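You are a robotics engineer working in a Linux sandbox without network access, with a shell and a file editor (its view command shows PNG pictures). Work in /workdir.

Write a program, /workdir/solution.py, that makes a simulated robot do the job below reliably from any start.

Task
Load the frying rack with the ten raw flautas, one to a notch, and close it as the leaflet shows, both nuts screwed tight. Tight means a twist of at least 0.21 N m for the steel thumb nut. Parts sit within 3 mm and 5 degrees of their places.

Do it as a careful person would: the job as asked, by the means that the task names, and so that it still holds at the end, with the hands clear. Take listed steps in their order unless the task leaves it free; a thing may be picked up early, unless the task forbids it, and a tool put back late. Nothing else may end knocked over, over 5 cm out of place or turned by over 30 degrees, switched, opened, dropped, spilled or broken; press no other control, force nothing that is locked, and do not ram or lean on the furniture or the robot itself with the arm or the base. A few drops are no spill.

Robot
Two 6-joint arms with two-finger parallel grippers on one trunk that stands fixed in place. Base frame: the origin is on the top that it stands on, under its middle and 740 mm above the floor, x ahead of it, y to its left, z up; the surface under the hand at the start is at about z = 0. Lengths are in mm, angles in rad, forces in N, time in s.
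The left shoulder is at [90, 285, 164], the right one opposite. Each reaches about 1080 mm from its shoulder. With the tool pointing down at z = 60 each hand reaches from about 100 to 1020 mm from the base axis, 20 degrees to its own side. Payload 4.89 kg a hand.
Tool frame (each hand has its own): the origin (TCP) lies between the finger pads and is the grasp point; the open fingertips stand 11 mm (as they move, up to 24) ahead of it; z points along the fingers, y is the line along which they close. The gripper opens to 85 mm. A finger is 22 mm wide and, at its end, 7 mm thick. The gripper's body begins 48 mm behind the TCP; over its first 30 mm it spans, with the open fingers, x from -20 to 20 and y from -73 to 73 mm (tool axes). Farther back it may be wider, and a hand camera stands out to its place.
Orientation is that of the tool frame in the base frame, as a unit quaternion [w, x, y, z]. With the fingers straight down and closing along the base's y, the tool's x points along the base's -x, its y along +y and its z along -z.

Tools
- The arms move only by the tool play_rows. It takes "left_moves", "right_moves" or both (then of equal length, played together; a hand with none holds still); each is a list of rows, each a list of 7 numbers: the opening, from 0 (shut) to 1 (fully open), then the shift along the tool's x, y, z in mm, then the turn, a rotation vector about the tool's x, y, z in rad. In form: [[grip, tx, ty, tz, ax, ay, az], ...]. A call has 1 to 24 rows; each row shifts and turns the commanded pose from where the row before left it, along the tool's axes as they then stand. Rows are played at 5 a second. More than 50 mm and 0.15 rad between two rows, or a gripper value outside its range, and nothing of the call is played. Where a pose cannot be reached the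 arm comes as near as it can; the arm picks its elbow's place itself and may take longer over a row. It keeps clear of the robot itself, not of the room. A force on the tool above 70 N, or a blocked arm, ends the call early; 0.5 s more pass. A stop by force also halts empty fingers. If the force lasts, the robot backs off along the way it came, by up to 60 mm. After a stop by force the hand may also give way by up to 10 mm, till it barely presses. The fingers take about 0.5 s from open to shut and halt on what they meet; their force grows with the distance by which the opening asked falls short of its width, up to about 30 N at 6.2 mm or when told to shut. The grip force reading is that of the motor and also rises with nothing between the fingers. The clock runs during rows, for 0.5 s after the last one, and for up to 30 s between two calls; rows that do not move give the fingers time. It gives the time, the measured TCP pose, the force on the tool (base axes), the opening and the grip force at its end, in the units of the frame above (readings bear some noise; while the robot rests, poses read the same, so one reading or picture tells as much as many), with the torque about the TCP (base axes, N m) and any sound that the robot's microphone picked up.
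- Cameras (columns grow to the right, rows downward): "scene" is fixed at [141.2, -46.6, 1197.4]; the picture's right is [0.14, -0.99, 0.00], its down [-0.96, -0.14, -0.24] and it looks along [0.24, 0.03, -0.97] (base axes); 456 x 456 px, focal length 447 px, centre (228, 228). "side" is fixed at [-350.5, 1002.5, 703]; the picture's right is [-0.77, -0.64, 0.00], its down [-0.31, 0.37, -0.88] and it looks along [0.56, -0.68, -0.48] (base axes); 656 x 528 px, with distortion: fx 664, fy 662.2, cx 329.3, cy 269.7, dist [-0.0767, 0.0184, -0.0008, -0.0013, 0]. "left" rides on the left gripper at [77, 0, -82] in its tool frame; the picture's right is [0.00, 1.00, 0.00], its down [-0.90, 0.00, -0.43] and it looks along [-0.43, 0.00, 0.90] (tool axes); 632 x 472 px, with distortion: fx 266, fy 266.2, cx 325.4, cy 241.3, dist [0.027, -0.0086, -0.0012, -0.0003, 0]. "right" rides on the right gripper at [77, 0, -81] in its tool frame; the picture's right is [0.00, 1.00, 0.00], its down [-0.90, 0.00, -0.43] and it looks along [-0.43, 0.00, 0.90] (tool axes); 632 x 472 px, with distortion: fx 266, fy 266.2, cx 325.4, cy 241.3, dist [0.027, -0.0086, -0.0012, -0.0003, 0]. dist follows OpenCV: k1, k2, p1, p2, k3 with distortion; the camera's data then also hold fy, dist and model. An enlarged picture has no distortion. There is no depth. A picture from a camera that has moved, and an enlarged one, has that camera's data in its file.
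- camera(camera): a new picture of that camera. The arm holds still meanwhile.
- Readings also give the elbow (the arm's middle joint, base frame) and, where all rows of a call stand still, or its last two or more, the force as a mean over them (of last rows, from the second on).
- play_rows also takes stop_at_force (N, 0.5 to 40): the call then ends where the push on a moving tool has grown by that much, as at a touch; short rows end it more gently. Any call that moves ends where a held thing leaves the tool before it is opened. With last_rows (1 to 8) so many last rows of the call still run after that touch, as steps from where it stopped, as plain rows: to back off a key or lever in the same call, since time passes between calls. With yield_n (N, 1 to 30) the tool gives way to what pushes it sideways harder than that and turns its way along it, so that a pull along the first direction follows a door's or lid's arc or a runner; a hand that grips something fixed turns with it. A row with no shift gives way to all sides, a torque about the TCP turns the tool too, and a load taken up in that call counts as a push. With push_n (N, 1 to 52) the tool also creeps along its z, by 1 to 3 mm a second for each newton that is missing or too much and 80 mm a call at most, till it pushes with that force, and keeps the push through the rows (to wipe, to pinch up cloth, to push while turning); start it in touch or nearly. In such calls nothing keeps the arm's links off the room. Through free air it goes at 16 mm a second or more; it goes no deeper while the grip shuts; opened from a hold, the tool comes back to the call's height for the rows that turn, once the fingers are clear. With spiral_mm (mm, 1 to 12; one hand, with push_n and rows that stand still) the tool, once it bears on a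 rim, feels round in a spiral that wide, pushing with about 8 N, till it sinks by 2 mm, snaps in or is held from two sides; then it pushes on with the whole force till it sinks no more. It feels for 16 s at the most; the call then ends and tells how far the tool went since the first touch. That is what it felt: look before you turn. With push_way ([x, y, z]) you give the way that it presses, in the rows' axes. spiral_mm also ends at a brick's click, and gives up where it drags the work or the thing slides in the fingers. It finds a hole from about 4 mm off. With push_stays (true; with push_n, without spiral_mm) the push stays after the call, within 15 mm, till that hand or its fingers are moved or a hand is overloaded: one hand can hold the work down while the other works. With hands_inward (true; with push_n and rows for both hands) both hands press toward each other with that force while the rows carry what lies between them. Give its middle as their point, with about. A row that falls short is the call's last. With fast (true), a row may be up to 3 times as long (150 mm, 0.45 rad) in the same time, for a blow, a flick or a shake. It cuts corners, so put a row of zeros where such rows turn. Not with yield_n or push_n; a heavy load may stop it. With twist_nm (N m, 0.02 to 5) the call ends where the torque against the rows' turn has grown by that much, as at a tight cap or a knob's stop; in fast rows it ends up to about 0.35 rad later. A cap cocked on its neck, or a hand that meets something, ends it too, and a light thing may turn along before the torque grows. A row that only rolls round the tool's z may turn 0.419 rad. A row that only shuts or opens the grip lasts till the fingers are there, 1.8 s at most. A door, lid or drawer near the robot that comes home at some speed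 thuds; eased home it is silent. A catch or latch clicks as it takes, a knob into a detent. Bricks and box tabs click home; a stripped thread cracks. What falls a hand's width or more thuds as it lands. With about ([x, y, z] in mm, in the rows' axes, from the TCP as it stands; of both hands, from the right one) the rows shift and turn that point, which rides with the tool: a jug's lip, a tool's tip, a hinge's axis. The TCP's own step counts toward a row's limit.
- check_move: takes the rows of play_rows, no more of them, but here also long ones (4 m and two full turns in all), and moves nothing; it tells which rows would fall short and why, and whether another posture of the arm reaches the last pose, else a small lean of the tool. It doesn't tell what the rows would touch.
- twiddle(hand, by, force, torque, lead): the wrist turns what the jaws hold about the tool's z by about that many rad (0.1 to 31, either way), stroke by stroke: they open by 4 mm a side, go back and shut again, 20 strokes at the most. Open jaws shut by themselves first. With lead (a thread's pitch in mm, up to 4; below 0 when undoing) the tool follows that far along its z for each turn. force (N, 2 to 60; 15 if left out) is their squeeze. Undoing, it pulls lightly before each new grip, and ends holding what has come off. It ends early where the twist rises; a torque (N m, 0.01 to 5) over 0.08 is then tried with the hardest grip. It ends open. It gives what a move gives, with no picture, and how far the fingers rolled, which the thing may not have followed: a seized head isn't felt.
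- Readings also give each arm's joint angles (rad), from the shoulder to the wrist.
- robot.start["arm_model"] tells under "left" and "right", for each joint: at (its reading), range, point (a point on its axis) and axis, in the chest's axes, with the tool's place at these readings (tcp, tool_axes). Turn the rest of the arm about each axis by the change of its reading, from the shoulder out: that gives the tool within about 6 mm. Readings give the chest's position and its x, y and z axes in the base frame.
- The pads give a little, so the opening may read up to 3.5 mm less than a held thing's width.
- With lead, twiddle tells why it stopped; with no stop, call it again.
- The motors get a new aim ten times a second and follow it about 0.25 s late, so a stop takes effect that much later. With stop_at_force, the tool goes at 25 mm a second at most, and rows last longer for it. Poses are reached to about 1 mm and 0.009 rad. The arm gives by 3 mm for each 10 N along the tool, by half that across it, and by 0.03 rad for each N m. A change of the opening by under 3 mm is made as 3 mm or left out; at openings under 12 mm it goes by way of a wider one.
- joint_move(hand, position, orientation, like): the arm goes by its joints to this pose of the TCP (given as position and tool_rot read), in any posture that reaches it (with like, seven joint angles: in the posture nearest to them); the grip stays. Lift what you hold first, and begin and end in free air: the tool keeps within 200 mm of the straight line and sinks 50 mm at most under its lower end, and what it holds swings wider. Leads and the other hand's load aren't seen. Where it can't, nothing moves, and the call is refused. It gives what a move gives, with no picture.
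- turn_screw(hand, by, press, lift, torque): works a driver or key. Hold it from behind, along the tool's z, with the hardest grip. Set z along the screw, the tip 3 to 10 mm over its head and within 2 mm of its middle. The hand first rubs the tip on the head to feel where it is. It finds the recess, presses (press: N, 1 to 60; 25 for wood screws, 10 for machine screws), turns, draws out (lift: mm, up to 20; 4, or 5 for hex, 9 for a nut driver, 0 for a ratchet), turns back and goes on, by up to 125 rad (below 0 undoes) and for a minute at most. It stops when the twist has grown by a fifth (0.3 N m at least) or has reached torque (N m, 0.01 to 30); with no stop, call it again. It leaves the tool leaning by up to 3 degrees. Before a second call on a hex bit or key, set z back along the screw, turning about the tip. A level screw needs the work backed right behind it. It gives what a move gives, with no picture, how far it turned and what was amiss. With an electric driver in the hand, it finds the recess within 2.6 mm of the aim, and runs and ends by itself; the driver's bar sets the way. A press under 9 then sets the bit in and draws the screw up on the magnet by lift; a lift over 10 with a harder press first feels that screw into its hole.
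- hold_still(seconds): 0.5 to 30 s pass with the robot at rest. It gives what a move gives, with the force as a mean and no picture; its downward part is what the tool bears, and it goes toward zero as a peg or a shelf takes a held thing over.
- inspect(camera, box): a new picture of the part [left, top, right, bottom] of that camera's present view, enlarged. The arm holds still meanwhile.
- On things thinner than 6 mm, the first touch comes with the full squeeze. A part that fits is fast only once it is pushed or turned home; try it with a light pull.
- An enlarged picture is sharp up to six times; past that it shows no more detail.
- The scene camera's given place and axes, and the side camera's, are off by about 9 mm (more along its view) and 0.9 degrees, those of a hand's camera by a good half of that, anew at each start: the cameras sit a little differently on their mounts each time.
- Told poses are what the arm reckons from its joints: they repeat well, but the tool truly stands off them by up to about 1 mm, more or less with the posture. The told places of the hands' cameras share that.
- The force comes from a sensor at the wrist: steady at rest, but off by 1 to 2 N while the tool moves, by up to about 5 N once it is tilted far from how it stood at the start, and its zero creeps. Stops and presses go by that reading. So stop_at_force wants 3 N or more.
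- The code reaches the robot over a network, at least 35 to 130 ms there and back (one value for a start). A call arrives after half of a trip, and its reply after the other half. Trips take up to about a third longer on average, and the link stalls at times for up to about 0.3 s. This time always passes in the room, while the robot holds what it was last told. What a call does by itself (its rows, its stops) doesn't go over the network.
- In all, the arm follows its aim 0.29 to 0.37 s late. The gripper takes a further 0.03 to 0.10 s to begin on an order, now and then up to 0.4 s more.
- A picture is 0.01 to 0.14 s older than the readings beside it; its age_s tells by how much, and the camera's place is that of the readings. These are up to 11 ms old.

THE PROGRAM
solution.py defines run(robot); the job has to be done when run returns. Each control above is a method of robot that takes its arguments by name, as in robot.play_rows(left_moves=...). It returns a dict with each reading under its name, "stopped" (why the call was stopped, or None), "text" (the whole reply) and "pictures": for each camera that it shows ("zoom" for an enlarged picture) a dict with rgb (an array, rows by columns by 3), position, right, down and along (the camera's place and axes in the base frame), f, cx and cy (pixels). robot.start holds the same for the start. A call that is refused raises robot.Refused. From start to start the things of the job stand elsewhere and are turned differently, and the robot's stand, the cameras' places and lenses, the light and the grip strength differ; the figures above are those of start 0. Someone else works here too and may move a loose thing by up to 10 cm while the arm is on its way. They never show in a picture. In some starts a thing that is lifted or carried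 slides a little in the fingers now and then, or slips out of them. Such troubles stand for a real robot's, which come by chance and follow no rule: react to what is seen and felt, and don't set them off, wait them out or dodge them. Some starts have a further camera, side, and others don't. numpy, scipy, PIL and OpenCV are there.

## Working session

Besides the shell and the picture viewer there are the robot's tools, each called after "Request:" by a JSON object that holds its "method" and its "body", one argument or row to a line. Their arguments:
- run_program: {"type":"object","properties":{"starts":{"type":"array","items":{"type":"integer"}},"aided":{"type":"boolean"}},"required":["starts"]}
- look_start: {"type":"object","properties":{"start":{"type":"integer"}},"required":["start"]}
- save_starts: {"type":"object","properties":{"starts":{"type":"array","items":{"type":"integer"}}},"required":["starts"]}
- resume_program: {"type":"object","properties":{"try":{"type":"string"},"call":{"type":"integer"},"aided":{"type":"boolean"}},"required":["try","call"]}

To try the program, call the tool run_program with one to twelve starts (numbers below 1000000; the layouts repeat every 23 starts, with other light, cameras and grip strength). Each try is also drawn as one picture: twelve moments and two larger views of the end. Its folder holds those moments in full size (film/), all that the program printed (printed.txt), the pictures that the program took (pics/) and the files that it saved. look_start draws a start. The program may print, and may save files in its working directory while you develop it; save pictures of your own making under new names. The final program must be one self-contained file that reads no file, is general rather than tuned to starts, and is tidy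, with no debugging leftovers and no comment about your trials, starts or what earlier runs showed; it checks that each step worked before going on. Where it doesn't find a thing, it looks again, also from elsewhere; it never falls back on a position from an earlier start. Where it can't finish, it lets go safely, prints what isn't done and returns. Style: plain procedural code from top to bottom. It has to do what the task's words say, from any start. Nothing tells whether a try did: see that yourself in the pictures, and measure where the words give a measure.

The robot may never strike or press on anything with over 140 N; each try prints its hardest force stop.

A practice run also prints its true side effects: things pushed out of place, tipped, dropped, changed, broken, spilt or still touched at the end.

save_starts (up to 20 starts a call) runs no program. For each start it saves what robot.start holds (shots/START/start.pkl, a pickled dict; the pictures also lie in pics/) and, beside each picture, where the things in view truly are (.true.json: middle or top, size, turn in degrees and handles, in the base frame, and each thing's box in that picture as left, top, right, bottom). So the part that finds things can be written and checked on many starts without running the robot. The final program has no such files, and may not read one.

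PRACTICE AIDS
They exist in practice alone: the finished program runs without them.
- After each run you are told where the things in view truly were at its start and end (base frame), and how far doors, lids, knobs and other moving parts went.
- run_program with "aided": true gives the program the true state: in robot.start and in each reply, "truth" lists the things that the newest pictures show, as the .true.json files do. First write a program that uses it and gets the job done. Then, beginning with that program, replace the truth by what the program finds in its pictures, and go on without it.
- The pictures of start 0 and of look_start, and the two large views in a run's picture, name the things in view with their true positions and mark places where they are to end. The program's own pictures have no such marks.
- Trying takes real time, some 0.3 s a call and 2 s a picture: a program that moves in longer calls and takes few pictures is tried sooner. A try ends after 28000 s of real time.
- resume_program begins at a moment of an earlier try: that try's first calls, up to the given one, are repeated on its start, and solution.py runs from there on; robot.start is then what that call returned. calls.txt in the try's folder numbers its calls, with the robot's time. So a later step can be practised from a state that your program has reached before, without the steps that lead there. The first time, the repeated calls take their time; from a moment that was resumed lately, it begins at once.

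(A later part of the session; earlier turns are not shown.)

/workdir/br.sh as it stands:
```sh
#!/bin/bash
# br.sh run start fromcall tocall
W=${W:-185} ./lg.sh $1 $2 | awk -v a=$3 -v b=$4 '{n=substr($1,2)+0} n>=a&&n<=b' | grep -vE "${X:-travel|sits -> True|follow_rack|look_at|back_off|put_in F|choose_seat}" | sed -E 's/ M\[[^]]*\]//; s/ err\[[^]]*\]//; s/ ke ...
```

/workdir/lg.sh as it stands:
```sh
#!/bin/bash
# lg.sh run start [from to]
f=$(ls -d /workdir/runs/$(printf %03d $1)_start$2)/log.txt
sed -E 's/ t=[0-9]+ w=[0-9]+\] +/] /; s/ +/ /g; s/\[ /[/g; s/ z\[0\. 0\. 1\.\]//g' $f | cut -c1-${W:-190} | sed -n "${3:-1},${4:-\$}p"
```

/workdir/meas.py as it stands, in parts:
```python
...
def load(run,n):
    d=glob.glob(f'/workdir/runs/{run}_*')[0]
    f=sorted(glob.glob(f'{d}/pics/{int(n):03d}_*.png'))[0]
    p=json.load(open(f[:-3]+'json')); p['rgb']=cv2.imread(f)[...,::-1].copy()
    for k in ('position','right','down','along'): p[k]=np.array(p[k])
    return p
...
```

Request:
{"method": "run_program", "body": {
  "starts": [230,231,232,233,235,236,237,238,239,240,241,242]
}}

```text
start 230: the program ran to its end; ended at 1363 s after 753 calls; force stops 0; side effects: none; picture: runs/044_start230/film.png
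truly, at the start (base frame, mm): rack base middle [321.0, -19.0, 59.0], turned 122.0 degrees; raw flauta middle [276.0, 389.0, 20.0], turned -89.0 degrees; raw flauta middle [277.0, 342.0, 20.0], turned -89.0 degrees; raw flauta middle [278.0, 295.0, 20.0], turned -89.0 degrees; raw flauta middle [279.0, 248.0, 20.0], turned -89.0 degrees; raw flauta middle [280.0, 201.0, 20.0], turned -89.0 degrees; dark spacer middle [184.0, -269.0, 15.0], turned -94.0 degrees; dark spacer middle [190.0, -226.0, 15.0], turned -153.0 degrees; raw flauta middle [426.0, 392.0, 20.0], turned -89.0 degrees; raw flauta middle [427.0, 345.0, 20.0], turned -89.0 degrees; raw flauta middle [428.0, 298.0, 20.0], turned -89.0 degrees; raw flauta middle [429.0, 251.0, 20.0], turned -89.0 degrees; raw flauta middle [430.0, 204.0, 20.0], turned -89.0 degrees; dark spacer middle [238.0, -311.0, 23.0], turned -90.0 degrees; dark spacer middle [186.0, -356.0, 10.0], turned -92.0 degrees; notched tier middle [315.0, -345.0, 31.0], turned -90.0 degrees
truly, at the end (base frame, mm): rack base middle [320.0, -20.0, 59.0], turned 122.0 degrees; raw flauta middle [363.0, -90.0, 26.0], turned -58.0 degrees; raw flauta middle [342.0, -55.0, 26.0], turned -58.0 degrees; raw flauta middle [300.0, 15.0, 26.0], turned -58.0 degrees; raw flauta middle [279.0, 49.0, 26.0], turned -58.0 degrees; raw flauta middle [321.0, -20.0, 26.0], turned -58.0 degrees; dark spacer middle [385.0, -124.0, 29.0], turned -142.0 degrees; dark spacer middle [256.0, 84.0, 67.0], turned -97.0 degrees; raw flauta middle [363.0, -89.0, 64.0], turned -58.0 degrees; raw flauta middle [300.0, 14.0, 64.0], turned 121.0 degrees; raw flauta middle [279.0, 49.0, 64.0], turned -58.0 degrees; raw flauta middle [342.0, -54.0, 64.0], turned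 -58.0 degrees; raw flauta middle [321.0, -21.0, 64.0], turned -59.0 degrees; dark spacer middle [256.0, 84.0, 29.0], turned -44.0 degrees; dark spacer middle [384.0, -124.0, 67.0], turned -157.0 degrees; notched tier middle [320.0, -20.0, 54.0], turned 121.0 degrees
Trying again: the flauta left the fingers
Trying again: the spacer left the fingers
The rack is loaded and closed, and both nuts are tight.

start 231: the program ran to its end; ended at 1674 s after 890 calls; force stops 0; side effects: none; picture: runs/044_start231/film.png
truly, at the start (base frame, mm): rack base middle [327.0, -8.0, 59.0], turned -174.0 degrees; raw flauta middle [295.0, 391.0, 20.0], turned -91.0 degrees; raw flauta middle [294.0, 344.0, 20.0], turned -91.0 degrees; raw flauta middle [293.0, 297.0, 20.0], turned -91.0 degrees; raw flauta middle [292.0, 251.0, 20.0], turned -91.0 degrees; raw flauta middle [292.0, 204.0, 20.0], turned -91.0 degrees; dark spacer middle [223.0, -166.0, 10.0], turned -174.0 degrees; dark spacer middle [350.0, -132.0, 15.0], turned -37.0 degrees; raw flauta middle [445.0, 389.0, 20.0], turned -91.0 degrees; raw flauta middle [444.0, 342.0, 20.0], turned -91.0 degrees; raw flauta middle [443.0, 295.0, 20.0], turned -91.0 degrees; raw flauta middle [442.0, 248.0, 20.0], turned -91.0 degrees; raw flauta middle [442.0, 201.0, 20.0], turned -91.0 degrees; dark spacer middle [176.0, -302.0, 15.0], turned 50.0 degrees; dark spacer middle [195.0, -345.0, 10.0], turned 88.0 degrees; notched tier middle [315.0, -345.0, 31.0], turned -90.0 degrees
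truly, at the end (base frame, mm): rack base middle [327.0, -8.0, 59.0], turned -174.0 degrees; raw flauta middle [247.0, -17.0, 26.0], turned -174.0 degrees; raw flauta middle [328.0, -7.0, 26.0], turned -174.0 degrees; raw flauta middle [287.0, -11.0, 64.0], turned -174.0 degrees; raw flauta middle [327.0, -7.0, 64.0], turned -174.0 degrees; raw flauta middle [247.0, -16.0, 64.0], turned -175.0 degrees; dark spacer middle [206.0, -20.0, 67.0], turned 118.0 degrees; dark spacer middle [206.0, -20.0, 29.0], turned -19.0 degrees; raw flauta middle [286.0, -13.0, 26.0], turned -174.0 degrees; raw flauta middle [406.0, 0.0, 26.0], turned -174.0 degrees; raw flauta middle [366.0, -4.0, 26.0], turned -174.0 degrees; raw flauta middle [408.0, 0.0, 64.0], turned -175.0 degrees; raw flauta middle [368.0, -3.0, 64.0], turned -175.0 degrees; dark spacer middle [448.0, 4.0, 29.0], turned 45.0 degrees; dark spacer middle [448.0, 4.0, 67.0], turned 90.0 degrees; notched tier middle [327.0, -8.0, 55.0], turned 6.0 degrees
Trying again: the spacer left the fingers
Trying again: the spacer left the fingers
The rack is loaded and closed, and both nuts are tight.

start 232: the program ran to its end; ended at 1554 s after 840 calls; force stops 0; side effects: none; picture: runs/044_start232/film.png
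truly, at the start (base frame, mm): rack base middle [383.0, 93.0, 59.0], turned -85.0 degrees; raw flauta middle [284.0, 482.0, 20.0], turned -91.0 degrees; raw flauta middle [283.0, 435.0, 20.0], turned -91.0 degrees; raw flauta middle [282.0, 388.0, 20.0], turned -91.0 degrees; raw flauta middle [281.0, 341.0, 20.0], turned -91.0 degrees; raw flauta middle [281.0, 294.0, 20.0], turned -91.0 degrees; dark spacer middle [275.0, -16.0, 15.0], turned 134.0 degrees; dark spacer middle [252.0, 32.0, 15.0], turned -171.0 degrees; raw flauta middle [434.0, 480.0, 20.0], turned -91.0 degrees; raw flauta middle [433.0, 433.0, 20.0], turned -91.0 degrees; raw flauta middle [432.0, 386.0, 20.0], turned -91.0 degrees; raw flauta middle [431.0, 339.0, 20.0], turned -91.0 degrees; raw flauta middle [431.0, 292.0, 20.0], turned -91.0 degrees; dark spacer middle [155.0, -278.0, 15.0], turned -51.0 degrees; dark spacer middle [124.0, -222.0, 15.0], turned -160.0 degrees; notched tier middle [308.0, -235.0, 31.0], turned -90.0 degrees
truly, at the end (base frame, mm): rack base middle [382.0, 93.0, 59.0], turned -86.0 degrees; raw flauta middle [377.0, 174.0, 26.0], turned -86.0 degrees; raw flauta middle [380.0, 133.0, 26.0], turned -87.0 degrees; raw flauta middle [383.0, 53.0, 26.0], turned -85.0 degrees; raw flauta middle [383.0, 94.0, 26.0], turned -85.0 degrees; raw flauta middle [389.0, 13.0, 26.0], turned -85.0 degrees; dark spacer middle [373.0, 215.0, 29.0], turned 119.0 degrees; dark spacer middle [391.0, -28.0, 29.0], turned -174.0 degrees; raw flauta middle [379.0, 134.0, 64.0], turned -86.0 degrees; raw flauta middle [375.0, 174.0, 64.0], turned -86.0 degrees; raw flauta middle [388.0, 12.0, 64.0], turned -85.0 degrees; raw flauta middle [385.0, 52.0, 64.0], turned -85.0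 degrees; raw flauta middle [382.0, 93.0, 64.0], turned -85.0 degrees; dark spacer middle [392.0, -29.0, 67.0], turned -143.0 degrees; notched tier middle [382.0, 93.0, 54.0], turned -85.0 degrees; cover grid middle [382.0, 93.0, 86.0], turned -86.0 degrees
Trying again: the flauta left the fingers
Trying again: the flauta left the fingers
Trying again: the grid left the fingers
Trying again: the nut left the fingers
The rack is loaded and closed, and both nuts are tight.

start 233: the program ran to its end; ended at 1455 s after 767 calls; force stops 0; side effects: none; picture: runs/044_start233/film.png
truly, at the start (base frame, mm): rack base middle [367.0, 80.0, 59.0], turned -96.0 degrees; raw flauta middle [284.0, 464.0, 20.0], turned -90.0 degrees; raw flauta middle [284.0, 417.0, 20.0], turned -90.0 degrees; raw flauta middle [284.0, 370.0, 20.0], turned -90.0 degrees; raw flauta middle [285.0, 323.0, 20.0], turned -90.0 degrees; raw flauta middle [285.0, 276.0, 20.0], turned -90.0 degrees; dark spacer middle [261.0, 20.0, 15.0], turned -60.0 degrees; dark spacer middle [211.0, -34.0, 15.0], turned -60.0 degrees; raw flauta middle [434.0, 464.0, 20.0], turned -90.0 degrees; raw flauta middle [434.0, 417.0, 20.0], turned -90.0 degrees; raw flauta middle [434.0, 370.0, 20.0], turned -90.0 degrees; raw flauta middle [435.0, 323.0, 20.0], turned -90.0 degrees; raw flauta middle [435.0, 276.0, 20.0], turned -90.0 degrees; dark spacer middle [184.0, -321.0, 15.0], turned -5.0 degrees; dark spacer middle [189.0, -246.0, 15.0], turned 132.0 degrees; notched tier middle [319.0, -244.0, 31.0], turned -89.0 degrees
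truly, at the end (base frame, mm): rack base middle [367.0, 80.0, 59.0], turned -96.0 degrees; raw flauta middle [358.0, 0.0, 26.0], turned -96.0 degrees; raw flauta middle [362.0, 40.0, 26.0], turned -96.0 degrees; raw flauta middle [371.0, 120.0, 26.0], turned -96.0 degrees; raw flauta middle [370.0, 121.0, 64.0], turned -96.0 degrees; raw flauta middle [375.0, 161.0, 64.0], turned -96.0 degrees; dark spacer middle [380.0, 201.0, 29.0], turned -8.0 degrees; dark spacer middle [353.0, -42.0, 29.0], turned -68.0 degrees; raw flauta middle [367.0, 79.0, 26.0], turned -96.0 degrees; raw flauta middle [365.0, 80.0, 64.0], turned -96.0 degrees; raw flauta middle [362.0, 40.0, 64.0], turned -96.0 degrees; raw flauta middle [358.0, -1.0, 64.0], turned -96.0 degrees; raw flauta middle [376.0, 162.0, 26.0], turned 84.0 degrees; notched tier middle [366.0, 80.0, 54.0], turned -96.0 degrees; cover grid middle [367.0, 80.0, 86.0], turned -96.0 degrees; rack handle middle [367.0, 81.0, 132.0], turned -96.0 degrees
Trying again: the flauta left the fingers
Trying again: the flauta left the fingers
Trying again: the nut left the fingers
The rack is loaded and closed, and both nuts are tight.

start 235: the program ran to its end; ended at 1520 s after 791 calls; force stops 0; side effects: none; picture: runs/044_start235/film.png
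truly, at the start (base frame, mm): rack base middle [383.0, 65.0, 59.0], turned -87.0 degrees; raw flauta middle [285.0, 482.0, 20.0], turned -89.0 degrees; raw flauta middle [286.0, 435.0, 20.0], turned -89.0 degrees; raw flauta middle [287.0, 388.0, 20.0], turned -89.0 degrees; raw flauta middle [288.0, 341.0, 20.0], turned -89.0 degrees; raw flauta middle [289.0, 294.0, 20.0], turned -89.0 degrees; dark spacer middle [197.0, 20.0, 15.0], turned -170.0 degrees; dark spacer middle [224.0, -38.0, 15.0], turned 131.0 degrees; raw flauta middle [435.0, 485.0, 20.0], turned -89.0 degrees; raw flauta middle [436.0, 438.0, 20.0], turned -89.0 degrees; raw flauta middle [437.0, 391.0, 20.0], turned -89.0 degrees; raw flauta middle [438.0, 344.0, 20.0], turned -89.0 degrees; raw flauta middle [439.0, 297.0, 20.0], turned -89.0 degrees; dark spacer middle [180.0, -208.0, 15.0], turned -46.0 degrees; dark spacer middle [239.0, -223.0, 23.0], turned -55.0 degrees; notched tier middle [315.0, -245.0, 31.0], turned -90.0 degrees
truly, at the end (base frame, mm): rack base middle [382.0, 65.0, 59.0], turned -87.0 degrees; raw flauta middle [386.0, -16.0, 26.0], turned -87.0 degrees; raw flauta middle [384.0, 24.0, 26.0], turned -87.0 degrees; raw flauta middle [378.0, 145.0, 26.0], turned -87.0 degrees; raw flauta middle [382.0, 64.0, 26.0], turned -87.0 degrees; raw flauta middle [381.0, 104.0, 26.0], turned -87.0 degrees; dark spacer middle [387.0, -57.0, 67.0], turned 162.0 degrees; dark spacer middle [376.0, 187.0, 67.0], turned 133.0 degrees; raw flauta middle [384.0, 23.0, 64.0], turned -87.0 degrees; raw flauta middle [386.0, -16.0, 64.0], turned -87.0 degrees; raw flauta middle [382.0, 65.0, 64.0], turned -87.0 degrees; raw flauta middle [380.0, 105.0, 64.0], turned -87.0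 degrees; raw flauta middle [378.0, 146.0, 64.0], turned -87.0 degrees; dark spacer middle [387.0, -58.0, 29.0], turned -33.0 degrees; notched tier middle [382.0, 64.0, 54.0], turned -87.0 degrees; cover grid middle [381.0, 64.0, 86.0], turned -87.0 degrees
Trying again: the flauta left the fingers
Trying again: the nut left the fingers
Trying again: the nut left the fingers
The rack is loaded and closed, and both nuts are tight.

start 236: the program ran to its end; ended at 1383 s after 738 calls; force stops 0; side effects: none; picture: runs/044_start236/film.png
truly, at the start (base frame, mm): rack base middle [314.0, 107.0, 59.0], turned -29.0 degrees; raw flauta middle [288.0, 473.0, 20.0], turned -91.0 degrees; raw flauta middle [287.0, 426.0, 20.0], turned -91.0 degrees; raw flauta middle [286.0, 379.0, 20.0], turned -91.0 degrees; raw flauta middle [285.0, 332.0, 20.0], turned -91.0 degrees; raw flauta middle [285.0, 285.0, 20.0], turned -91.0 degrees; dark spacer middle [386.0, -77.0, 15.0], turned -60.0 degrees; dark spacer middle [190.0, -61.0, 15.0], turned -69.0 degrees; raw flauta middle [438.0, 470.0, 20.0], turned -91.0 degrees; raw flauta middle [437.0, 423.0, 20.0], turned -91.0 degrees; raw flauta middle [436.0, 376.0, 20.0], turned -91.0 degrees; raw flauta middle [435.0, 329.0, 20.0], turned -91.0 degrees; raw flauta middle [435.0, 282.0, 20.0], turned -91.0 degrees; dark spacer middle [190.0, -219.0, 15.0], turned -61.0 degrees; dark spacer middle [94.0, -311.0, 15.0], turned -136.0 degrees; notched tier middle [315.0, -245.0, 31.0], turned -90.0 degrees
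truly, at the end (base frame, mm): rack base middle [314.0, 107.0, 59.0], turned -29.0 degrees; raw flauta middle [384.0, 67.0, 26.0], turned -29.0 degrees; raw flauta middle [349.0, 86.0, 64.0], turned -29.0 degrees; raw flauta middle [314.0, 106.0, 64.0], turned -29.0 degrees; raw flauta middle [315.0, 107.0, 26.0], turned -29.0 degrees; raw flauta middle [349.0, 86.0, 26.0], turned -29.0 degrees; dark spacer middle [421.0, 47.0, 29.0], turned -89.0 degrees; dark spacer middle [207.0, 166.0, 29.0], turned -50.0 degrees; raw flauta middle [279.0, 125.0, 64.0], turned -29.0 degrees; raw flauta middle [243.0, 145.0, 64.0], turned -29.0 degrees; raw flauta middle [244.0, 146.0, 26.0], turned -29.0 degrees; raw flauta middle [385.0, 67.0, 64.0], turned -29.0 degrees; raw flauta middle [278.0, 126.0, 26.0], turned -29.0 degrees; dark spacer middle [207.0, 166.0, 67.0], turned -50.0 degrees; dark spacer middle [421.0, 47.0, 67.0], turned -151.0 degrees; notched tier middle [314.0, 107.0, 55.0], turned 151.0 degrees
Trying again: the flauta isn't where it was
The rack is loaded and closed, and both nuts are tight.

start 237: the program ran to its end; ended at 1401 s after 693 calls; force stops 0; side effects: none; picture: runs/044_start237/film.png
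truly, at the start (base frame, mm): rack base middle [339.0, 52.0, 59.0], turned 176.0 degrees; raw flauta middle [276.0, 478.0, 20.0], turned -86.0 degrees; raw flauta middle [279.0, 431.0, 20.0], turned -86.0 degrees; raw flauta middle [282.0, 384.0, 20.0], turned -86.0 degrees; raw flauta middle [285.0, 337.0, 20.0], turned -86.0 degrees; raw flauta middle [288.0, 290.0, 20.0], turned -86.0 degrees; dark spacer middle [177.0, -74.0, 15.0], turned -111.0 degrees; dark spacer middle [184.0, -123.0, 10.0], turned -78.0 degrees; raw flauta middle [425.0, 488.0, 20.0], turned -86.0 degrees; raw flauta middle [428.0, 441.0, 20.0], turned -86.0 degrees; raw flauta middle [431.0, 394.0, 20.0], turned -86.0 degrees; raw flauta middle [434.0, 347.0, 20.0], turned -86.0 degrees; raw flauta middle [438.0, 300.0, 20.0], turned -86.0 degrees; dark spacer middle [195.0, -279.0, 15.0], turned 154.0 degrees; dark spacer middle [137.0, -211.0, 15.0], turned -21.0 degrees; notched tier middle [315.0, -245.0, 31.0], turned -90.0 degrees
truly, at the end (base frame, mm): rack base middle [339.0, 51.0, 59.0], turned 176.0 degrees; raw flauta middle [420.0, 47.0, 26.0], turned 176.0 degrees; raw flauta middle [298.0, 54.0, 26.0], turned 176.0 degrees; raw flauta middle [340.0, 52.0, 26.0], turned 175.0 degrees; raw flauta middle [257.0, 57.0, 26.0], turned 176.0 degrees; raw flauta middle [379.0, 48.0, 26.0], turned 176.0 degrees; dark spacer middle [217.0, 60.0, 29.0], turned -103.0 degrees; dark spacer middle [460.0, 43.0, 67.0], turned -41.0 degrees; raw flauta middle [420.0, 46.0, 64.0], turned 176.0 degrees; raw flauta middle [299.0, 55.0, 64.0], turned 176.0 degrees; raw flauta middle [257.0, 57.0, 64.0], turned 176.0 degrees; raw flauta middle [340.0, 52.0, 64.0], turned 176.0 degrees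; raw flauta middle [379.0, 49.0, 64.0], turned 176.0 degrees; dark spacer middle [460.0, 42.0, 29.0], turned -178.0 degrees; dark spacer middle [217.0, 60.0, 67.0], turned 5.0 degrees; notched tier middle [338.0, 51.0, 55.0], turned 176.0 degrees
The rack is loaded and closed, and both nuts are tight.

start 238: the program ran to its end; ended at 815 s after 541 calls; force stops 0; side effects: rack spacer1 is still touched; picture: runs/044_start238/film.png
truly, at the start (base frame, mm): rack base middle [323.0, 44.0, 59.0], turned -31.0 degrees; raw flauta middle [294.0, 437.0, 20.0], turned -94.0 degrees; raw flauta middle [290.0, 390.0, 20.0], turned -94.0 degrees; raw flauta middle [287.0, 343.0, 20.0], turned -94.0 degrees; raw flauta middle [283.0, 296.0, 20.0], turned -94.0 degrees; raw flauta middle [280.0, 249.0, 20.0], turned -94.0 degrees; dark spacer middle [294.0, -132.0, 15.0], turned -105.0 degrees; dark spacer middle [244.0, -113.0, 10.0], turned -7.0 degrees; raw flauta middle [443.0, 426.0, 20.0], turned -94.0 degrees; raw flauta middle [440.0, 379.0, 20.0], turned -94.0 degrees; raw flauta middle [436.0, 332.0, 20.0], turned -94.0 degrees; raw flauta middle [433.0, 285.0, 20.0], turned -94.0 degrees; raw flauta middle [430.0, 238.0, 20.0], turned -94.0 degrees; dark spacer middle [157.0, -271.0, 15.0], turned 20.0 degrees; dark spacer middle [166.0, -369.0, 15.0], turned 178.0 degrees; notched tier middle [315.0, -295.0, 31.0], turned -90.0 degrees
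truly, at the end (base frame, mm): rack base middle [323.0, 44.0, 59.0], turned -31.0 degrees; raw flauta middle [358.0, 23.0, 26.0], turned 149.0 degrees; raw flauta middle [393.0, 4.0, 26.0], turned 149.0 degrees; raw flauta middle [323.0, 43.0, 26.0], turned 149.0 degrees; raw flauta middle [288.0, 65.0, 26.0], turned 149.0 degrees; raw flauta middle [253.0, 86.0, 26.0], turned 149.0 degrees; dark spacer middle [219.0, 107.0, 29.0], turned -142.0 degrees; dark spacer middle [275.0, -104.0, 35.0], turned 0.0 degrees; raw flauta middle [359.0, 23.0, 64.0], turned 149.0 degrees; raw flauta middle [393.0, 2.0, 64.0], turned 149.0 degrees; raw flauta middle [289.0, 65.0, 64.0], turned 149.0 degrees; raw flauta middle [324.0, 45.0, 64.0], turned 149.0 degrees; raw flauta middle [255.0, 85.0, 64.0], turned 149.0 degrees; dark spacer middle [428.0, -19.0, 29.0], turned 8.0 degrees; dark spacer middle [219.0, 106.0, 67.0], turned -128.0 degrees; notched tier middle [324.0, 44.0, 55.0], turned -31.0 degrees
Trying again: the flauta isn't where it was
Trying again: the arm can't get where it was sent
Trying again: the arm can't get where it was sent
Trying again: the arm can't get where it was sent
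Trying again: the arm can't get where it was sent
Trying again: the arm can't get where it was sent
Trying again: the arm can't get where it was sent
Trying again: the arm can't get where it was sent
Trying again: the arm can't get where it was sent
Trying again: the arm can't get where it was sent
Trying again: the arm can't get where it was sent
Trying again: the arm can't get where it was sent
Trying again: the arm can't get where it was sent
Trying again: the arm can't get where it was sent
Trying again: the arm can't get where it was sent
Trying again: the arm can't get where it was sent
Trying again: the arm can't get where it was sent
Trying again: the arm can't get where it was sent
Trying again: the arm can't get where it was sent
Stopped, as a spacer wouldn't go into its place. Not yet in place: spacer, grid, handle, nut, nut.
The hands aren't clear yet: the arm can't get where it was sent
The hands aren't clear yet: the arm can't get where it was sent
The hands aren't clear yet: the arm can't get where it was sent

start 239: the program ran to its end; ended at 1398 s after 748 calls; force stops 0; side effects: none; picture: runs/044_start239/film.png
truly, at the start (base frame, mm): rack base middle [405.0, -118.0, 59.0], turned 81.0 degrees; raw flauta middle [287.0, 274.0, 20.0], turned -90.0 degrees; raw flauta middle [287.0, 227.0, 20.0], turned -90.0 degrees; raw flauta middle [287.0, 180.0, 20.0], turned -90.0 degrees; raw flauta middle [287.0, 133.0, 20.0], turned -90.0 degrees; raw flauta middle [287.0, 86.0, 20.0], turned -90.0 degrees; dark spacer middle [231.0, -280.0, 15.0], turned -177.0 degrees; dark spacer middle [187.0, -223.0, 15.0], turned 10.0 degrees; raw flauta middle [437.0, 274.0, 20.0], turned -90.0 degrees; raw flauta middle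 [437.0, 227.0, 20.0], turned -90.0 degrees; raw flauta middle [437.0, 180.0, 20.0], turned -90.0 degrees; raw flauta middle [437.0, 133.0, 20.0], turned -90.0 degrees; raw flauta middle [437.0, 86.0, 20.0], turned -90.0 degrees; dark spacer middle [227.0, -509.0, 23.0], turned -95.0 degrees; dark spacer middle [142.0, -536.0, 15.0], turned 158.0 degrees; notched tier middle [315.0, -445.0, 31.0], turned -90.0 degrees
truly, at the end (base frame, mm): rack base middle [404.0, -118.0, 59.0], turned 81.0 degrees; raw flauta middle [391.0, -199.0, 26.0], turned -99.0 degrees; raw flauta middle [392.0, -198.0, 64.0], turned -99.0 degrees; raw flauta middle [404.0, -119.0, 64.0], turned -99.0 degrees; raw flauta middle [398.0, -159.0, 64.0], turned -99.0 degrees; raw flauta middle [418.0, -39.0, 26.0], turned -99.0 degrees; dark spacer middle [384.0, -239.0, 67.0], turned 129.0 degrees; dark spacer middle [424.0, 2.0, 29.0], turned 27.0 degrees; raw flauta middle [411.0, -78.0, 26.0], turned -99.0 degrees; raw flauta middle [405.0, -119.0, 26.0], turned -99.0 degrees; raw flauta middle [416.0, -38.0, 64.0], turned -99.0 degrees; raw flauta middle [411.0, -77.0, 64.0], turned -99.0 degrees; raw flauta middle [397.0, -158.0, 26.0], turned -99.0 degrees; dark spacer middle [385.0, -239.0, 29.0], turned -65.0 degrees; dark spacer middle [423.0, 2.0, 67.0], turned -91.0 degrees; notched tier middle [405.0, -118.0, 54.0], turned 81.0 degrees
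The rack is loaded and closed, and both nuts are tight.

start 240: the program ran to its end; ended at 1403 s after 709 calls; force stops 0; side effects: none; picture: runs/044_start240/film.png
truly, at the start (base frame, mm): rack base middle [348.0, 94.0, 59.0], turned -43.0 degrees; raw flauta middle [281.0, 470.0, 20.0], turned -90.0 degrees; raw flauta middle [281.0, 423.0, 20.0], turned -90.0 degrees; raw flauta middle [281.0, 376.0, 20.0], turned -90.0 degrees; raw flauta middle [281.0, 329.0, 20.0], turned -90.0 degrees; raw flauta middle [281.0, 282.0, 20.0], turned -90.0 degrees; dark spacer middle [188.0, -118.0, 15.0], turned 157.0 degrees; dark spacer middle [194.0, -173.0, 15.0], turned -69.0 degrees; raw flauta middle [431.0, 471.0, 20.0], turned -90.0 degrees; raw flauta middle [431.0, 424.0, 20.0], turned -90.0 degrees; raw flauta middle [431.0, 377.0, 20.0], turned -90.0 degrees; raw flauta middle [431.0, 330.0, 20.0], turned -90.0 degrees; raw flauta middle [431.0, 283.0, 20.0], turned -90.0 degrees; dark spacer middle [148.0, -226.0, 15.0], turned 101.0 degrees; dark spacer middle [129.0, -310.0, 15.0], turned -129.0 degrees; notched tier middle [320.0, -239.0, 31.0], turned -91.0 degrees
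truly, at the end (base frame, mm): rack base middle [348.0, 93.0, 59.0], turned -44.0 degrees; raw flauta middle [406.0, 36.0, 26.0], turned -44.0 degrees; raw flauta middle [376.0, 65.0, 26.0], turned -44.0 degrees; raw flauta middle [348.0, 94.0, 26.0], turned -44.0 degrees; raw flauta middle [289.0, 149.0, 26.0], turned -43.0 degrees; raw flauta middle [318.0, 121.0, 26.0], turned -43.0 degrees; dark spacer middle [435.0, 9.0, 29.0], turned 145.0 degrees; dark spacer middle [260.0, 178.0, 29.0], turned -46.0 degrees; raw flauta middle [407.0, 36.0, 64.0], turned -44.0 degrees; raw flauta middle [288.0, 149.0, 64.0], turned -44.0 degrees; raw flauta middle [318.0, 120.0, 64.0], turned -44.0 degrees; raw flauta middle [376.0, 65.0, 64.0], turned -44.0 degrees; raw flauta middle [348.0, 92.0, 64.0], turned -44.0 degrees; dark spacer middle [259.0, 177.0, 67.0], turned 130.0 degrees; dark spacer middle [436.0, 9.0, 67.0], turned -142.0 degrees; notched tier middle [348.0, 93.0, 54.0], turned -44.0 degrees
Trying again: the tier catches on a post
The rack is loaded and closed, and both nuts are tight.

start 241: the program ran to its end; ended at 1439 s after 811 calls; force stops 0; side effects: none; picture: runs/044_start241/film.png
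truly, at the start (base frame, mm): rack base middle [318.0, -19.0, 59.0], turned 62.0 degrees; raw flauta middle [287.0, 374.0, 20.0], turned -90.0 degrees; raw flauta middle [287.0, 327.0, 20.0], turned -90.0 degrees; raw flauta middle [287.0, 280.0, 20.0], turned -90.0 degrees; raw flauta middle [287.0, 233.0, 20.0], turned -90.0 degrees; raw flauta middle [287.0, 186.0, 20.0], turned -90.0 degrees; dark spacer middle [183.0, -228.0, 15.0], turned 102.0 degrees; dark spacer middle [245.0, -204.0, 23.0], turned -118.0 degrees; raw flauta middle [437.0, 374.0, 20.0], turned -90.0 degrees; raw flauta middle [437.0, 327.0, 20.0], turned -90.0 degrees; raw flauta middle [437.0, 280.0, 20.0], turned -90.0 degrees; raw flauta middle [437.0, 233.0, 20.0], turned -90.0 degrees; raw flauta middle [437.0, 186.0, 20.0], turned -90.0 degrees; dark spacer middle [249.0, -313.0, 23.0], turned -173.0 degrees; dark spacer middle [174.0, -308.0, 15.0], turned 126.0 degrees; notched tier middle [319.0, -342.0, 31.0], turned -90.0 degrees
truly, at the end (base frame, mm): rack base middle [317.0, -19.0, 59.0], turned 62.0 degrees; raw flauta middle [299.0, -54.0, 26.0], turned -118.0 degrees; raw flauta middle [356.0, 52.0, 26.0], turned -118.0 degrees; raw flauta middle [337.0, 16.0, 26.0], turned -118.0 degrees; raw flauta middle [281.0, -91.0, 64.0], turned -118.0 degrees; raw flauta middle [278.0, -91.0, 26.0], turned -118.0 degrees; dark spacer middle [374.0, 89.0, 67.0], turned 134.0 degrees; dark spacer middle [260.0, -126.0, 29.0], turned -98.0 degrees; raw flauta middle [297.0, -55.0, 64.0], turned -118.0 degrees; raw flauta middle [356.0, 53.0, 64.0], turned -118.0 degrees; raw flauta middle [336.0, 17.0, 64.0], turned -118.0 degrees; raw flauta middle [317.0, -18.0, 64.0],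 turned -118.0 degrees; raw flauta middle [318.0, -19.0, 26.0], turned -118.0 degrees; dark spacer middle [260.0, -127.0, 67.0], turned -126.0 degrees; dark spacer middle [374.0, 89.0, 29.0], turned 120.0 degrees; notched tier middle [318.0, -19.0, 55.0], turned 62.0 degrees
Trying again: the flauta left the fingers
Trying again: the flauta isn't where it was
Trying again: the handle left the fingers
The rack is loaded and closed, and both nuts are tight.

start 242: the program ran to its end; ended at 1424 s after 703 calls; force stops 0; side effects: none; picture: runs/044_start242/film.png
truly, at the start (base frame, mm): rack base middle [331.0, 131.0, 59.0], turned 161.0 degrees; raw flauta middle [291.0, 476.0, 20.0], turned -90.0 degrees; raw flauta middle [291.0, 429.0, 20.0], turned -90.0 degrees; raw flauta middle [292.0, 382.0, 20.0], turned -90.0 degrees; raw flauta middle [292.0, 335.0, 20.0], turned -90.0 degrees; raw flauta middle [292.0, 288.0, 20.0], turned -90.0 degrees; dark spacer middle [232.0, -45.0, 15.0], turned -121.0 degrees; dark spacer middle [319.0, -67.0, 15.0], turned 13.0 degrees; raw flauta middle [441.0, 477.0, 20.0], turned -90.0 degrees; raw flauta middle [441.0, 430.0, 20.0], turned -90.0 degrees; raw flauta middle [442.0, 383.0, 20.0], turned -90.0 degrees; raw flauta middle [442.0, 336.0, 20.0], turned -90.0 degrees; raw flauta middle [442.0, 289.0, 20.0], turned -90.0 degrees; dark spacer middle [165.0, -338.0, 15.0], turned -156.0 degrees; dark spacer middle [209.0, -235.0, 23.0], turned -43.0 degrees; notched tier middle [306.0, -255.0, 31.0], turned -89.0 degrees
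truly, at the end (base frame, mm): rack base middle [330.0, 130.0, 59.0], turned 161.0 degrees; raw flauta middle [406.0, 105.0, 64.0], turned 161.0 degrees; raw flauta middle [370.0, 118.0, 64.0], turned 161.0 degrees; raw flauta middle [254.0, 157.0, 26.0], turned 162.0 degrees; raw flauta middle [406.0, 104.0, 26.0], turned 161.0 degrees; raw flauta middle [368.0, 117.0, 26.0], turned 161.0 degrees; dark spacer middle [446.0, 90.0, 29.0], turned -111.0 degrees; dark spacer middle [214.0, 170.0, 67.0], turned 32.0 degrees; raw flauta middle [292.0, 144.0, 64.0], turned 161.0 degrees; raw flauta middle [329.0, 132.0, 64.0], turned 161.0 degrees; raw flauta middle [254.0, 157.0, 64.0], turned 161.0 degrees; raw flauta middle [292.0, 143.0, 26.0], turned 161.0 degrees; raw flauta middle [332.0, 131.0, 26.0], turned 161.0 degrees; dark spacer middle [446.0, 90.0, 67.0], turned -147.0 degrees; notched tier middle [330.0, 131.0, 54.0], turned 161.0 degrees; cover grid middle [329.0, 130.0, 86.0], turned -19.0 degrees
Trying again: the nut left the fingers
The rack is loaded and closed, and both nuts are tight.
```

```bash
cd /workdir; W=260 X=zzzz ./br.sh 44 238 488 530; sed -n 505,541p runs/044_start238/calls.txt | cut -c1-200
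```

```text
[488] feel -> True at [275.1 -84.7 29. ] F[0.9 -0.8 0.2] w20.3 g21.7
[489] set_opening -> 30 None at [275.1 -84.7 29. ] F[0.7 -1. -0.1] w29.6 g0.0
[490] ==== FILL spacer [122. 0. 66.5]
[491] set_opening -> 38 None at [274.9 -84.8 99.3] F[0.6 -0.8 -0.4] w37.4 g0.1
[492] choose_grip -> right [spacer[275.1 -84.9 10.6] yaw-179.7 z[-0.01 1. -0. ] L0.81, T[275.2 -96.5 27.8] yaw1.58 lean[0.66 0. ], 22]
[494] travel -> T[275.7 -176.2 130.5] yaw1.58 lean[0.66 0. ]
[495] refit -> True [pic97] spacer[275.2 -84.7 9.5] yaw-179.6 z[-0.01 1. -0. ] L0.92
[496] feel -> False at [274.7 -123.3 62. ] F[-1.4 -3.7 -1.7] w37.4 g0.1
[497] refit -> True [pic97, pic98] spacer[275.3 -85.8 10.4] yaw-179.6 z[-0.01 1. -0. ] L0.77
[499] feel -> False at [274.8 -97.7 29.6] F[-1.4 -3.5 -1.7] w37.4 g0.1
[500] set_opening -> 0 None at [274.8 -97.8 29.6] F[-0.9 -3.8 -1.1] w20.3 g21.8
[501] back_off
[503] back_off raised Setback the arm can't get where it was sent
[503] back_off
[505] back_off raised Setback the arm can't get where it was sent
[505] back_off
[507] back_off raised Setback the arm can't get where it was sent
[507] back_off
[509] back_off raised Setback the arm can't get where it was sent
[509] back_off
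[511] back_off raised Setback the arm can't get where it was sent
[511] back_off
[513] back_off raised Setback the arm can't get where it was sent
[513] back_off
[515] back_off raised Setback the arm can't get where it was sent
[515] back_off
[517] back_off raised Setback the arm can't get where it was sent
[517] back_off
[519] back_off raised Setback the arm can't get where it was sent
[519] back_off
[521] back_off raised Setback the arm can't get where it was sent
[521] back_off
[523] back_off raised Setback the arm can't get where it was sent
[523] back_off
[525] back_off raised Setback the arm can't get where it was sent
[525] back_off
[527] back_off raised Setback the arm can't get where it was sent
[527] back_off
[529] back_off raised Setback the arm can't get where it was sent
[529] back_off
505 797.2 s play_rows
506 797.3 s check_move
507 798.2 s play_rows
508 798.3 s check_move
509 799.2 s play_rows
510 799.3 s check_move
511 800.2 s play_rows
512 800.2 s check_move
513 801.2 s play_rows
514 801.2 s check_move
515 802.1 s play_rows
516 802.2 s check_move
517 803.1 s play_rows
518 803.2 s check_move
519 804.1 s play_rows
520 804.1 s check_move
521 805.1 s play_rows
522 805.1 s check_move
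523 806.0 s play_rows
524 806.1 s check_move
525 807.0 s play_rows
526 807.1 s check_move
527 808.0 s play_rows
528 808.0 s check_move
529 809.0 s play_rows
530 809.0 s check_move
531 809.9 s play_rows
532 810.0 s check_move
533 810.9 s play_rows
534 811.0 s check_move
535 811.9 s play_rows
536 811.9 s check_move
537 812.9 s play_rows
538 812.9 s check_move
539 813.8 s play_rows
540 813.9 s check_move
541 814.8 s play_rows
```

```bash
cd /workdir && cat hooks.py | cut -c1-220; sed -n 293,338p src/f_job.py
```

```text
# ======== development hooks (not part of the final program)
import base64, pickle, time, traceback, zlib
np.set_printoptions(precision=2, suppress=True, linewidth=200)
DEV = dict(calls=0, pics=[], states={}, depth=0, log=open("log.txt", "w"), t0=time.time())
def say(*a):
    print("[%d t=%.0f w=%.0f]" % (DEV["calls"], S.get("reading", {}).get("t", 0), time.time() - DEV["t0"]), "  " * DEV["depth"], *a, file=DEV["log"], flush=True)
def brief(v):
    if isinstance(v, dict) and "kind" in v:
        F = v["frame"]
        return "%s%s yaw%.1f z%s L%.2f" % (v["kind"], F[:3, 3].round(1), np.degrees(heading(F)), F[:3, 2].round(3), v.get("likeness", 0))
    if isinstance(v, dict) and "rgb" in v: return "pic%s" % v.get("n")
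    if isinstance(v, np.ndarray) and v.shape == (4, 4):
        lean, yaw = lean_and_yaw(v)
        return "T%s yaw%.2f lean%s" % (v[:3, 3].round(1), yaw, lean[:2].round(3)) if v[2, 2] < 0 else "F%s" % v[:3, 3].round(1)
    if isinstance(v, (list, tuple)): return "[" + ", ".join(brief(x) for x in v[:3]) + ("..%d" % len(v) if len(v) > 3 else "") + "]"
    if callable(v): return "fn"
    if isinstance(v, (float, np.floating)): return "%.2f" % v
    return str(v)[:60]
def logged(name, after=None, enter=True):
    inner = globals()[name]
    def wrapper(*a, **k):
        if enter: say(name, *map(brief, a))
        DEV["depth"] += 1
        try:
            r = inner(*a, **k)
        except Exception as e:
            DEV["depth"] -= 1; say(name, "raised", type(e).__name__, e); raise
        DEV["depth"] -= 1
        if after: say(name, "->", after(r, *a))
        return r
    globals()[name] = wrapper
def snapshot():
    return pickle.loads(pickle.dumps({k: v for k, v in S.items() if k not in ("robot", "reading", "lens")}))
_call, _shoot, _fill, _run, _fit, _likeness = call, shoot, work_on, run, fit, likeness
DEV["fits"] = []
def fit(*a, **k):
    r = _fit(*a, **k); DEV["fits"] = DEV["fits"][-3:] + [r]; return r
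def likeness(picture, part, *a):
    r = _likeness(picture, part, *a)
    if "play" in part: DEV["L"] = r
    return r
def call(name, **k):
    DEV["calls"] += 1
    if DEV["calls"] > DEV.get("limit", 1600): raise RuntimeError("call limit")
    r = _call(name, **k)
    if name in ("twiddle",) or "spiral_mm" in k or "push_n" in k: say(name, {a: b for a, b in k.items() if "moves" not in a and a != "hand"}, {a: b for a, b in r.items() if not a.startswith(("left_", "right_", "chest")) 
    elif r.get("stopped"): "changed by as much" in r["stopped"] or say("STOP", r["stopped"][:200], tool()[:3, 3], reading("force"))
    for key in r:
        if "fall short" in key and DEV.get("verbose"): say(r[key][-170:])
        if "sound" in key or "hear" in key: say("SOUND", key, r[key])
    return r
def shoot(*a):
    p = _shoot(*a); p["n"] = len(DEV["pics"])
    DEV["pics"].append(dict({k: p[k] for k in ("tool", "frame", "f", "centre", "hands", "n")}, png=cv2.imencode(".png", p["rgb"])[1], state=snapshot(), call=DEV["calls"], width=float(reading("width"))))
    return p
def work_on(kind, seat, *a):
    DEV["states"][DEV["calls"]] = snapshot(); say("==== FILL", kind, seat[:3, 3])
    _fill(kind, seat, *a)
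state = lambda r, *a: "%s at %s F%s M%s w%.1f g%.1f" % (r, tool()[:3, 3].round(1), reading("force"), reading("wrist_torque"), reading("width"), reading("grip_force"))
logged("find_rack", lambda r: brief(S["rack"]))
logged("calibrate", lambda r: "%s %s %s" % (S["mount"][S["hand"]][:3, 3], 1000 * rotvec(S["mount"][S["hand"]]), brief(S["rack"])))
logged("look_at", lambda r, *a: "%s %s" % (brief(r), a[0]), False)
logged("candidates", lambda r, p, k, s, l, *a: "%s %s: %s" % (k, l, " ".join("%s%.2f" % (place_of(q).round(), q["likeness"]) for q in sorted(r, key=lambda q: -q["likeness"])[:12])), False)
logged("choose_grip", lambda r, *a: S["hand"] + " " + brief(r), False)
_note = note
def note(part, *a):
    k = len(DEV["pics"]); r = _note(part, *a)
    if len(DEV["pics"]) > k: say("note", brief(part), "->", r, [brief(f) for f in DEV["fits"][-2:]])
    return r
logged("refit", lambda r, part, pics, s: "%s %s %s" % (r, brief(pics), brief(part)), False)
logged("follow_rack", lambda r, p, *s: "%s %s L%.2f" % (brief(p), brief(S["rack"])[:-19], DEV["L"]), False)
logged("look_in_hand", lambda r, p: "%s %s %s rot%s kept %.2f slid %.2f %s" % (r, brief(p), S["held"]["in hand"][:3, 3], (1000 * S["held"]["in hand"][:3, 2]).round(), DEV["fits"][-2]["likeness"], DEV["fits"][-1]["likenes
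logged("choose_seat", lambda r, *a: brief(r), False)
logged("feel", lambda r, *a: "%s err%s" % (state(r), tool()[:3, 3] - a[0][:3, 3]), False)
logged("set_opening", lambda r, *a: "%s %s" % (a[0], state(r)), False)
logged("sits", lambda r, p, s: "%s %s L%.2f %s" % (r, p["kind"], s["likeness"], (inverse(p["frame"]) @ s["frame"])[:3, 3]), False)
logged("screw_on", lambda r, n: "rise %.1f stopped %s tight %s L%.2f" % (n["rise"], n["stopped"], n.get("tight"), DEV["fits"][-1]["likeness"]), False)
logged("slide_down", lambda r, seat, *a: "height %.1f" % height_over(seat), False)
_play = play
def play(frames, **k):
    r = _play(frames, **k)
    if len(frames) == 11 and not k and norm(frames[0][:3, 3] - frames[-1][:3, 3]) < 0.01: say("rub", state(r), tool()[:3, 3] - frames[-1][:3, 3])
    return r
logged("travel", lambda r, g: brief(g), False)
for _n in ("drag", "set_down", "back_off", "forget", "put_in"): logged(_n)
def run(robot):
    try:
        main(robot) if "main" in globals() else _run(robot)
    except Exception:
        say(traceback.format_exc()); print(traceback.format_exc()[-600:])
    for part in S["parts"]: say("END", brief(part), "seated" if "seat" in part else "")
    DEV["states"][DEV["calls"]] = snapshot()
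    pickle.dump((DEV["pics"], DEV["states"]), open("log.pkl", "wb"))
def resume(robot, packed):
    S.update(pickle.loads(zlib.decompress(base64.b64decode(packed))), robot=robot, reading=robot.start)
    S["lens"] = {h: dict(rgb=np.zeros((472, 632, 3)), f=266.0, cx=325.4, cy=241.3) for h in SIDE}


def set_down():
    """Puts the held part down for a new grip; back where it was taken only if no other spot suits."""
    def room(option):
        T, width = option[1], part["width"] + RELEASE[kind]
        if kind not in SMALL:
            return clearance(shift(z=6) @ T, width, [TABLE] + things, True)
        free = min(5 * clearance(T, width, [TABLE]), clearance(T, width, things, True) - 12)
        return free if free > 1 and handy(dict(part, frame=T @ part["in hand"]), things) else 0

    part, things = S["held"], obstacles()[1:]
    kind = part["kind"]
    look_in_hand(shoot(part_skin(part), 35))
    spots_for = free_spots if kind in SMALL else handle_spots if kind == "handle" else home_spots
    middle, old = part["in hand"][:3, 3], part["taken at"]
    options = ((cost + 5 * (norm(apply(T, middle) - apply(old, middle)) < 35), T) for cost, T in spots_for(part))
    for _, goal in itertools.chain(itertools.islice(best_first(options, room), 60), [(0, old)]):
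        if reachable(shift(z=60) @ goal, goal, goal @ shift(z=-70)):
            travel(shift(z=60) @ goal)
            if not feel(shift(z=6) @ goal, 4):
                feel(shift(z=-4) @ goal, 3, step=1.0)
            let_go()
            T = part["frame"]
            if kind in SMALL:
                axis = T[:3, 2] * ([0, 0, 1] if abs(T[2, 2]) > 0.7 else [1, 1, 0])
                T[:3, :3] = Rotation.align_vectors([axis], [T[:3, 2]])[0].as_matrix() @ T[:3, :3]
            if kind == "handle" and abs(roll_of(T)) < 0.3:
                T = T @ inverse(tipped(roll_of(T)))
            part.update(frame=T, failures=-2, askew=False)
            move(aim() @ shift(z=-70))
            return
    raise GiveUp("there is no free spot for the " + kind)


def choose_seat(seat):
    """The turn of the held part on its seat that suits the arm best, and how far above the seat it is let go."""
    def room(option):
        width, strokes = WIDTH[kind] + RELEASE[kind], (0.8, -0.8) if kind == "nut" else ()
        free = clearance(option[1], width, solids) + (1 if kind == "flauta" else 0)
        way = [shift(z=z) @ option[1] for z in (15, 40, 80)] + [option[1] @ turn(z=angle) for angle in strokes]
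        return min([free] + [clearance(T, width, solids) + 2 for T in way if free > 1])

    part = S["held"]
    kind, solids, options = part["kind"], obstacles(), []
    angles = np.arange(0, 6.28, np.pi / 12 if kind in SMALL else np.pi)
```

```bash
cd /workdir && sed -n 498,504p runs/044_start238/calls.txt | cut -c1-300; W=260 X=zzzz ./br.sh 44 238 470 488; W=200 ./lg.sh 44 238 | tail -24 | grep -v flauta; python3 - <<'E'
import pickle,numpy as np
np.set_printoptions(precision=3,suppress=True)
p,s=pickle.load(open('/workdir/runs/044_start238/log.pkl','rb'))
k=max(s); print(k,s[k]['aim'])
E
```

```text
498 789.5 s play_rows
499 792.9 s play_rows
500 794.2 s play_rows
501 795.3 s play_rows
502 795.4 s check_move
503 796.3 s play_rows
504 796.3 s check_move
[470] ==== FILL spacer [122. 0. 66.5]
[471] follow_rack -> pic93 base[324.3 44.2 0.4] yaw-30. L0.84
[471] sits -> True spacer L0.86 [-0.29 -0.04 -0.28]
[471] ==== FILL spacer [122. 0. 66.5]
[472] set_opening -> 38 None at [222.8 119. 191.5] F[1.8 0.6 0.2] w37.8 g0.0
[473] choose_grip -> right [spacer[245.1 -112.7 10.3] yaw83.1 z[0.12 0.99 0. ] L0.87, T[245.1 -112.7 29.1] yaw1.45 lean[0. -0.], 22]
[475] travel -> T[245.1 -112.7 159.1] yaw1.45 lean[0. -0.]
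[476] refit -> True [pic94] spacer[244.9 -112.7 9.8] yaw82.9 z[0.12 0.99 0. ] L0.93
[477] feel -> False at [244.5 -112.2 74.5] F[0.2 -1. 0.4] w37.8 g0.1
[478] refit -> True [pic94, pic95] spacer[244.7 -112.8 10.4] yaw82.9 z[0.12 0.99 0. ] L0.81
[480] feel -> False at [244.4 -112.4 29. ] F[0.3 -0.9 0.4] w37.8 g0.0
[481] set_opening -> 0 None at [244.3 -112.4 28.9] F[0. -0.8 -0.1] w20.3 g21.6
[482] set_down
[483] look_in_hand -> True pic96 [0.21 -0.04 18.44] rot[-1000. 0. -1.]
[486] travel -> T[275. -84.8 89.2] yaw1.57 lean[-0. 0.]
[487] feel -> False at [275.1 -85. 35.1] F[0.9 -1. -0.4] w20.3 g21.5
[488] feel -> True at [275.1 -84.7 29. ] F[0.9 -0.8 0.2] w20.3 g21.7
[539] back_off
[541] back_off raised Setback the arm can't get where it was sent
[541] END base[324.3 44.2 0.4] yaw-30.6 L0.00 
[541] END handle[493.7 -294.9 7.4] yaw90.1 L0.81 
[541] END tier[324.3 44.2 43.9] yaw149.4 L0.72 seated
[541] END grid[420.8 -295.1 19.6] yaw90.1 L0.77 
[541] END tray[363.4 -295.5 0. ] yaw0.1 L0.61 
[541] END spacer[429.3 -17.9 28.9] yaw29.4 L0.91 seated
[541] END spacer[219.3 106.4 66.9] yaw74.4 L0.80 seated
[541] END nut[233.9 -274.2 21.5] yaw0.0 L0.80 
[541] END nut[213.4 -453.3 14.7] yaw-0.0 L0.80 
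[541] END spacer[219.3 106.4 28.9] yaw59.4 L0.86 seated
[541] END spacer[275.1 -105.1 35.2] yaw39.9 z[0.01 -1. 0. ] L0.77 
[541] END board[362.1 337.6 0. ] yaw175.7 L0.76 
541 {'left': array([[ -1.   ,  -0.002,  -0.   , 429.68 ],
       [ -0.002,   1.   ,   0.002, 480.24 ],
       [ -0.   ,   0.002,  -1.   , 329.68 ],
       [  0.   ,   0.   ,   0.   ,   1.   ]]), 'right': array([[   0.003,   -1.   ,   -0.005,  275.2  ],
       [  -0.791,   -0.005,    0.611, -117.   ],
       [  -0.611,    0.003,   -0.791,   54.5  ],
       [   0.   ,    0.   ,    0.   ,    1.   ]])}
```

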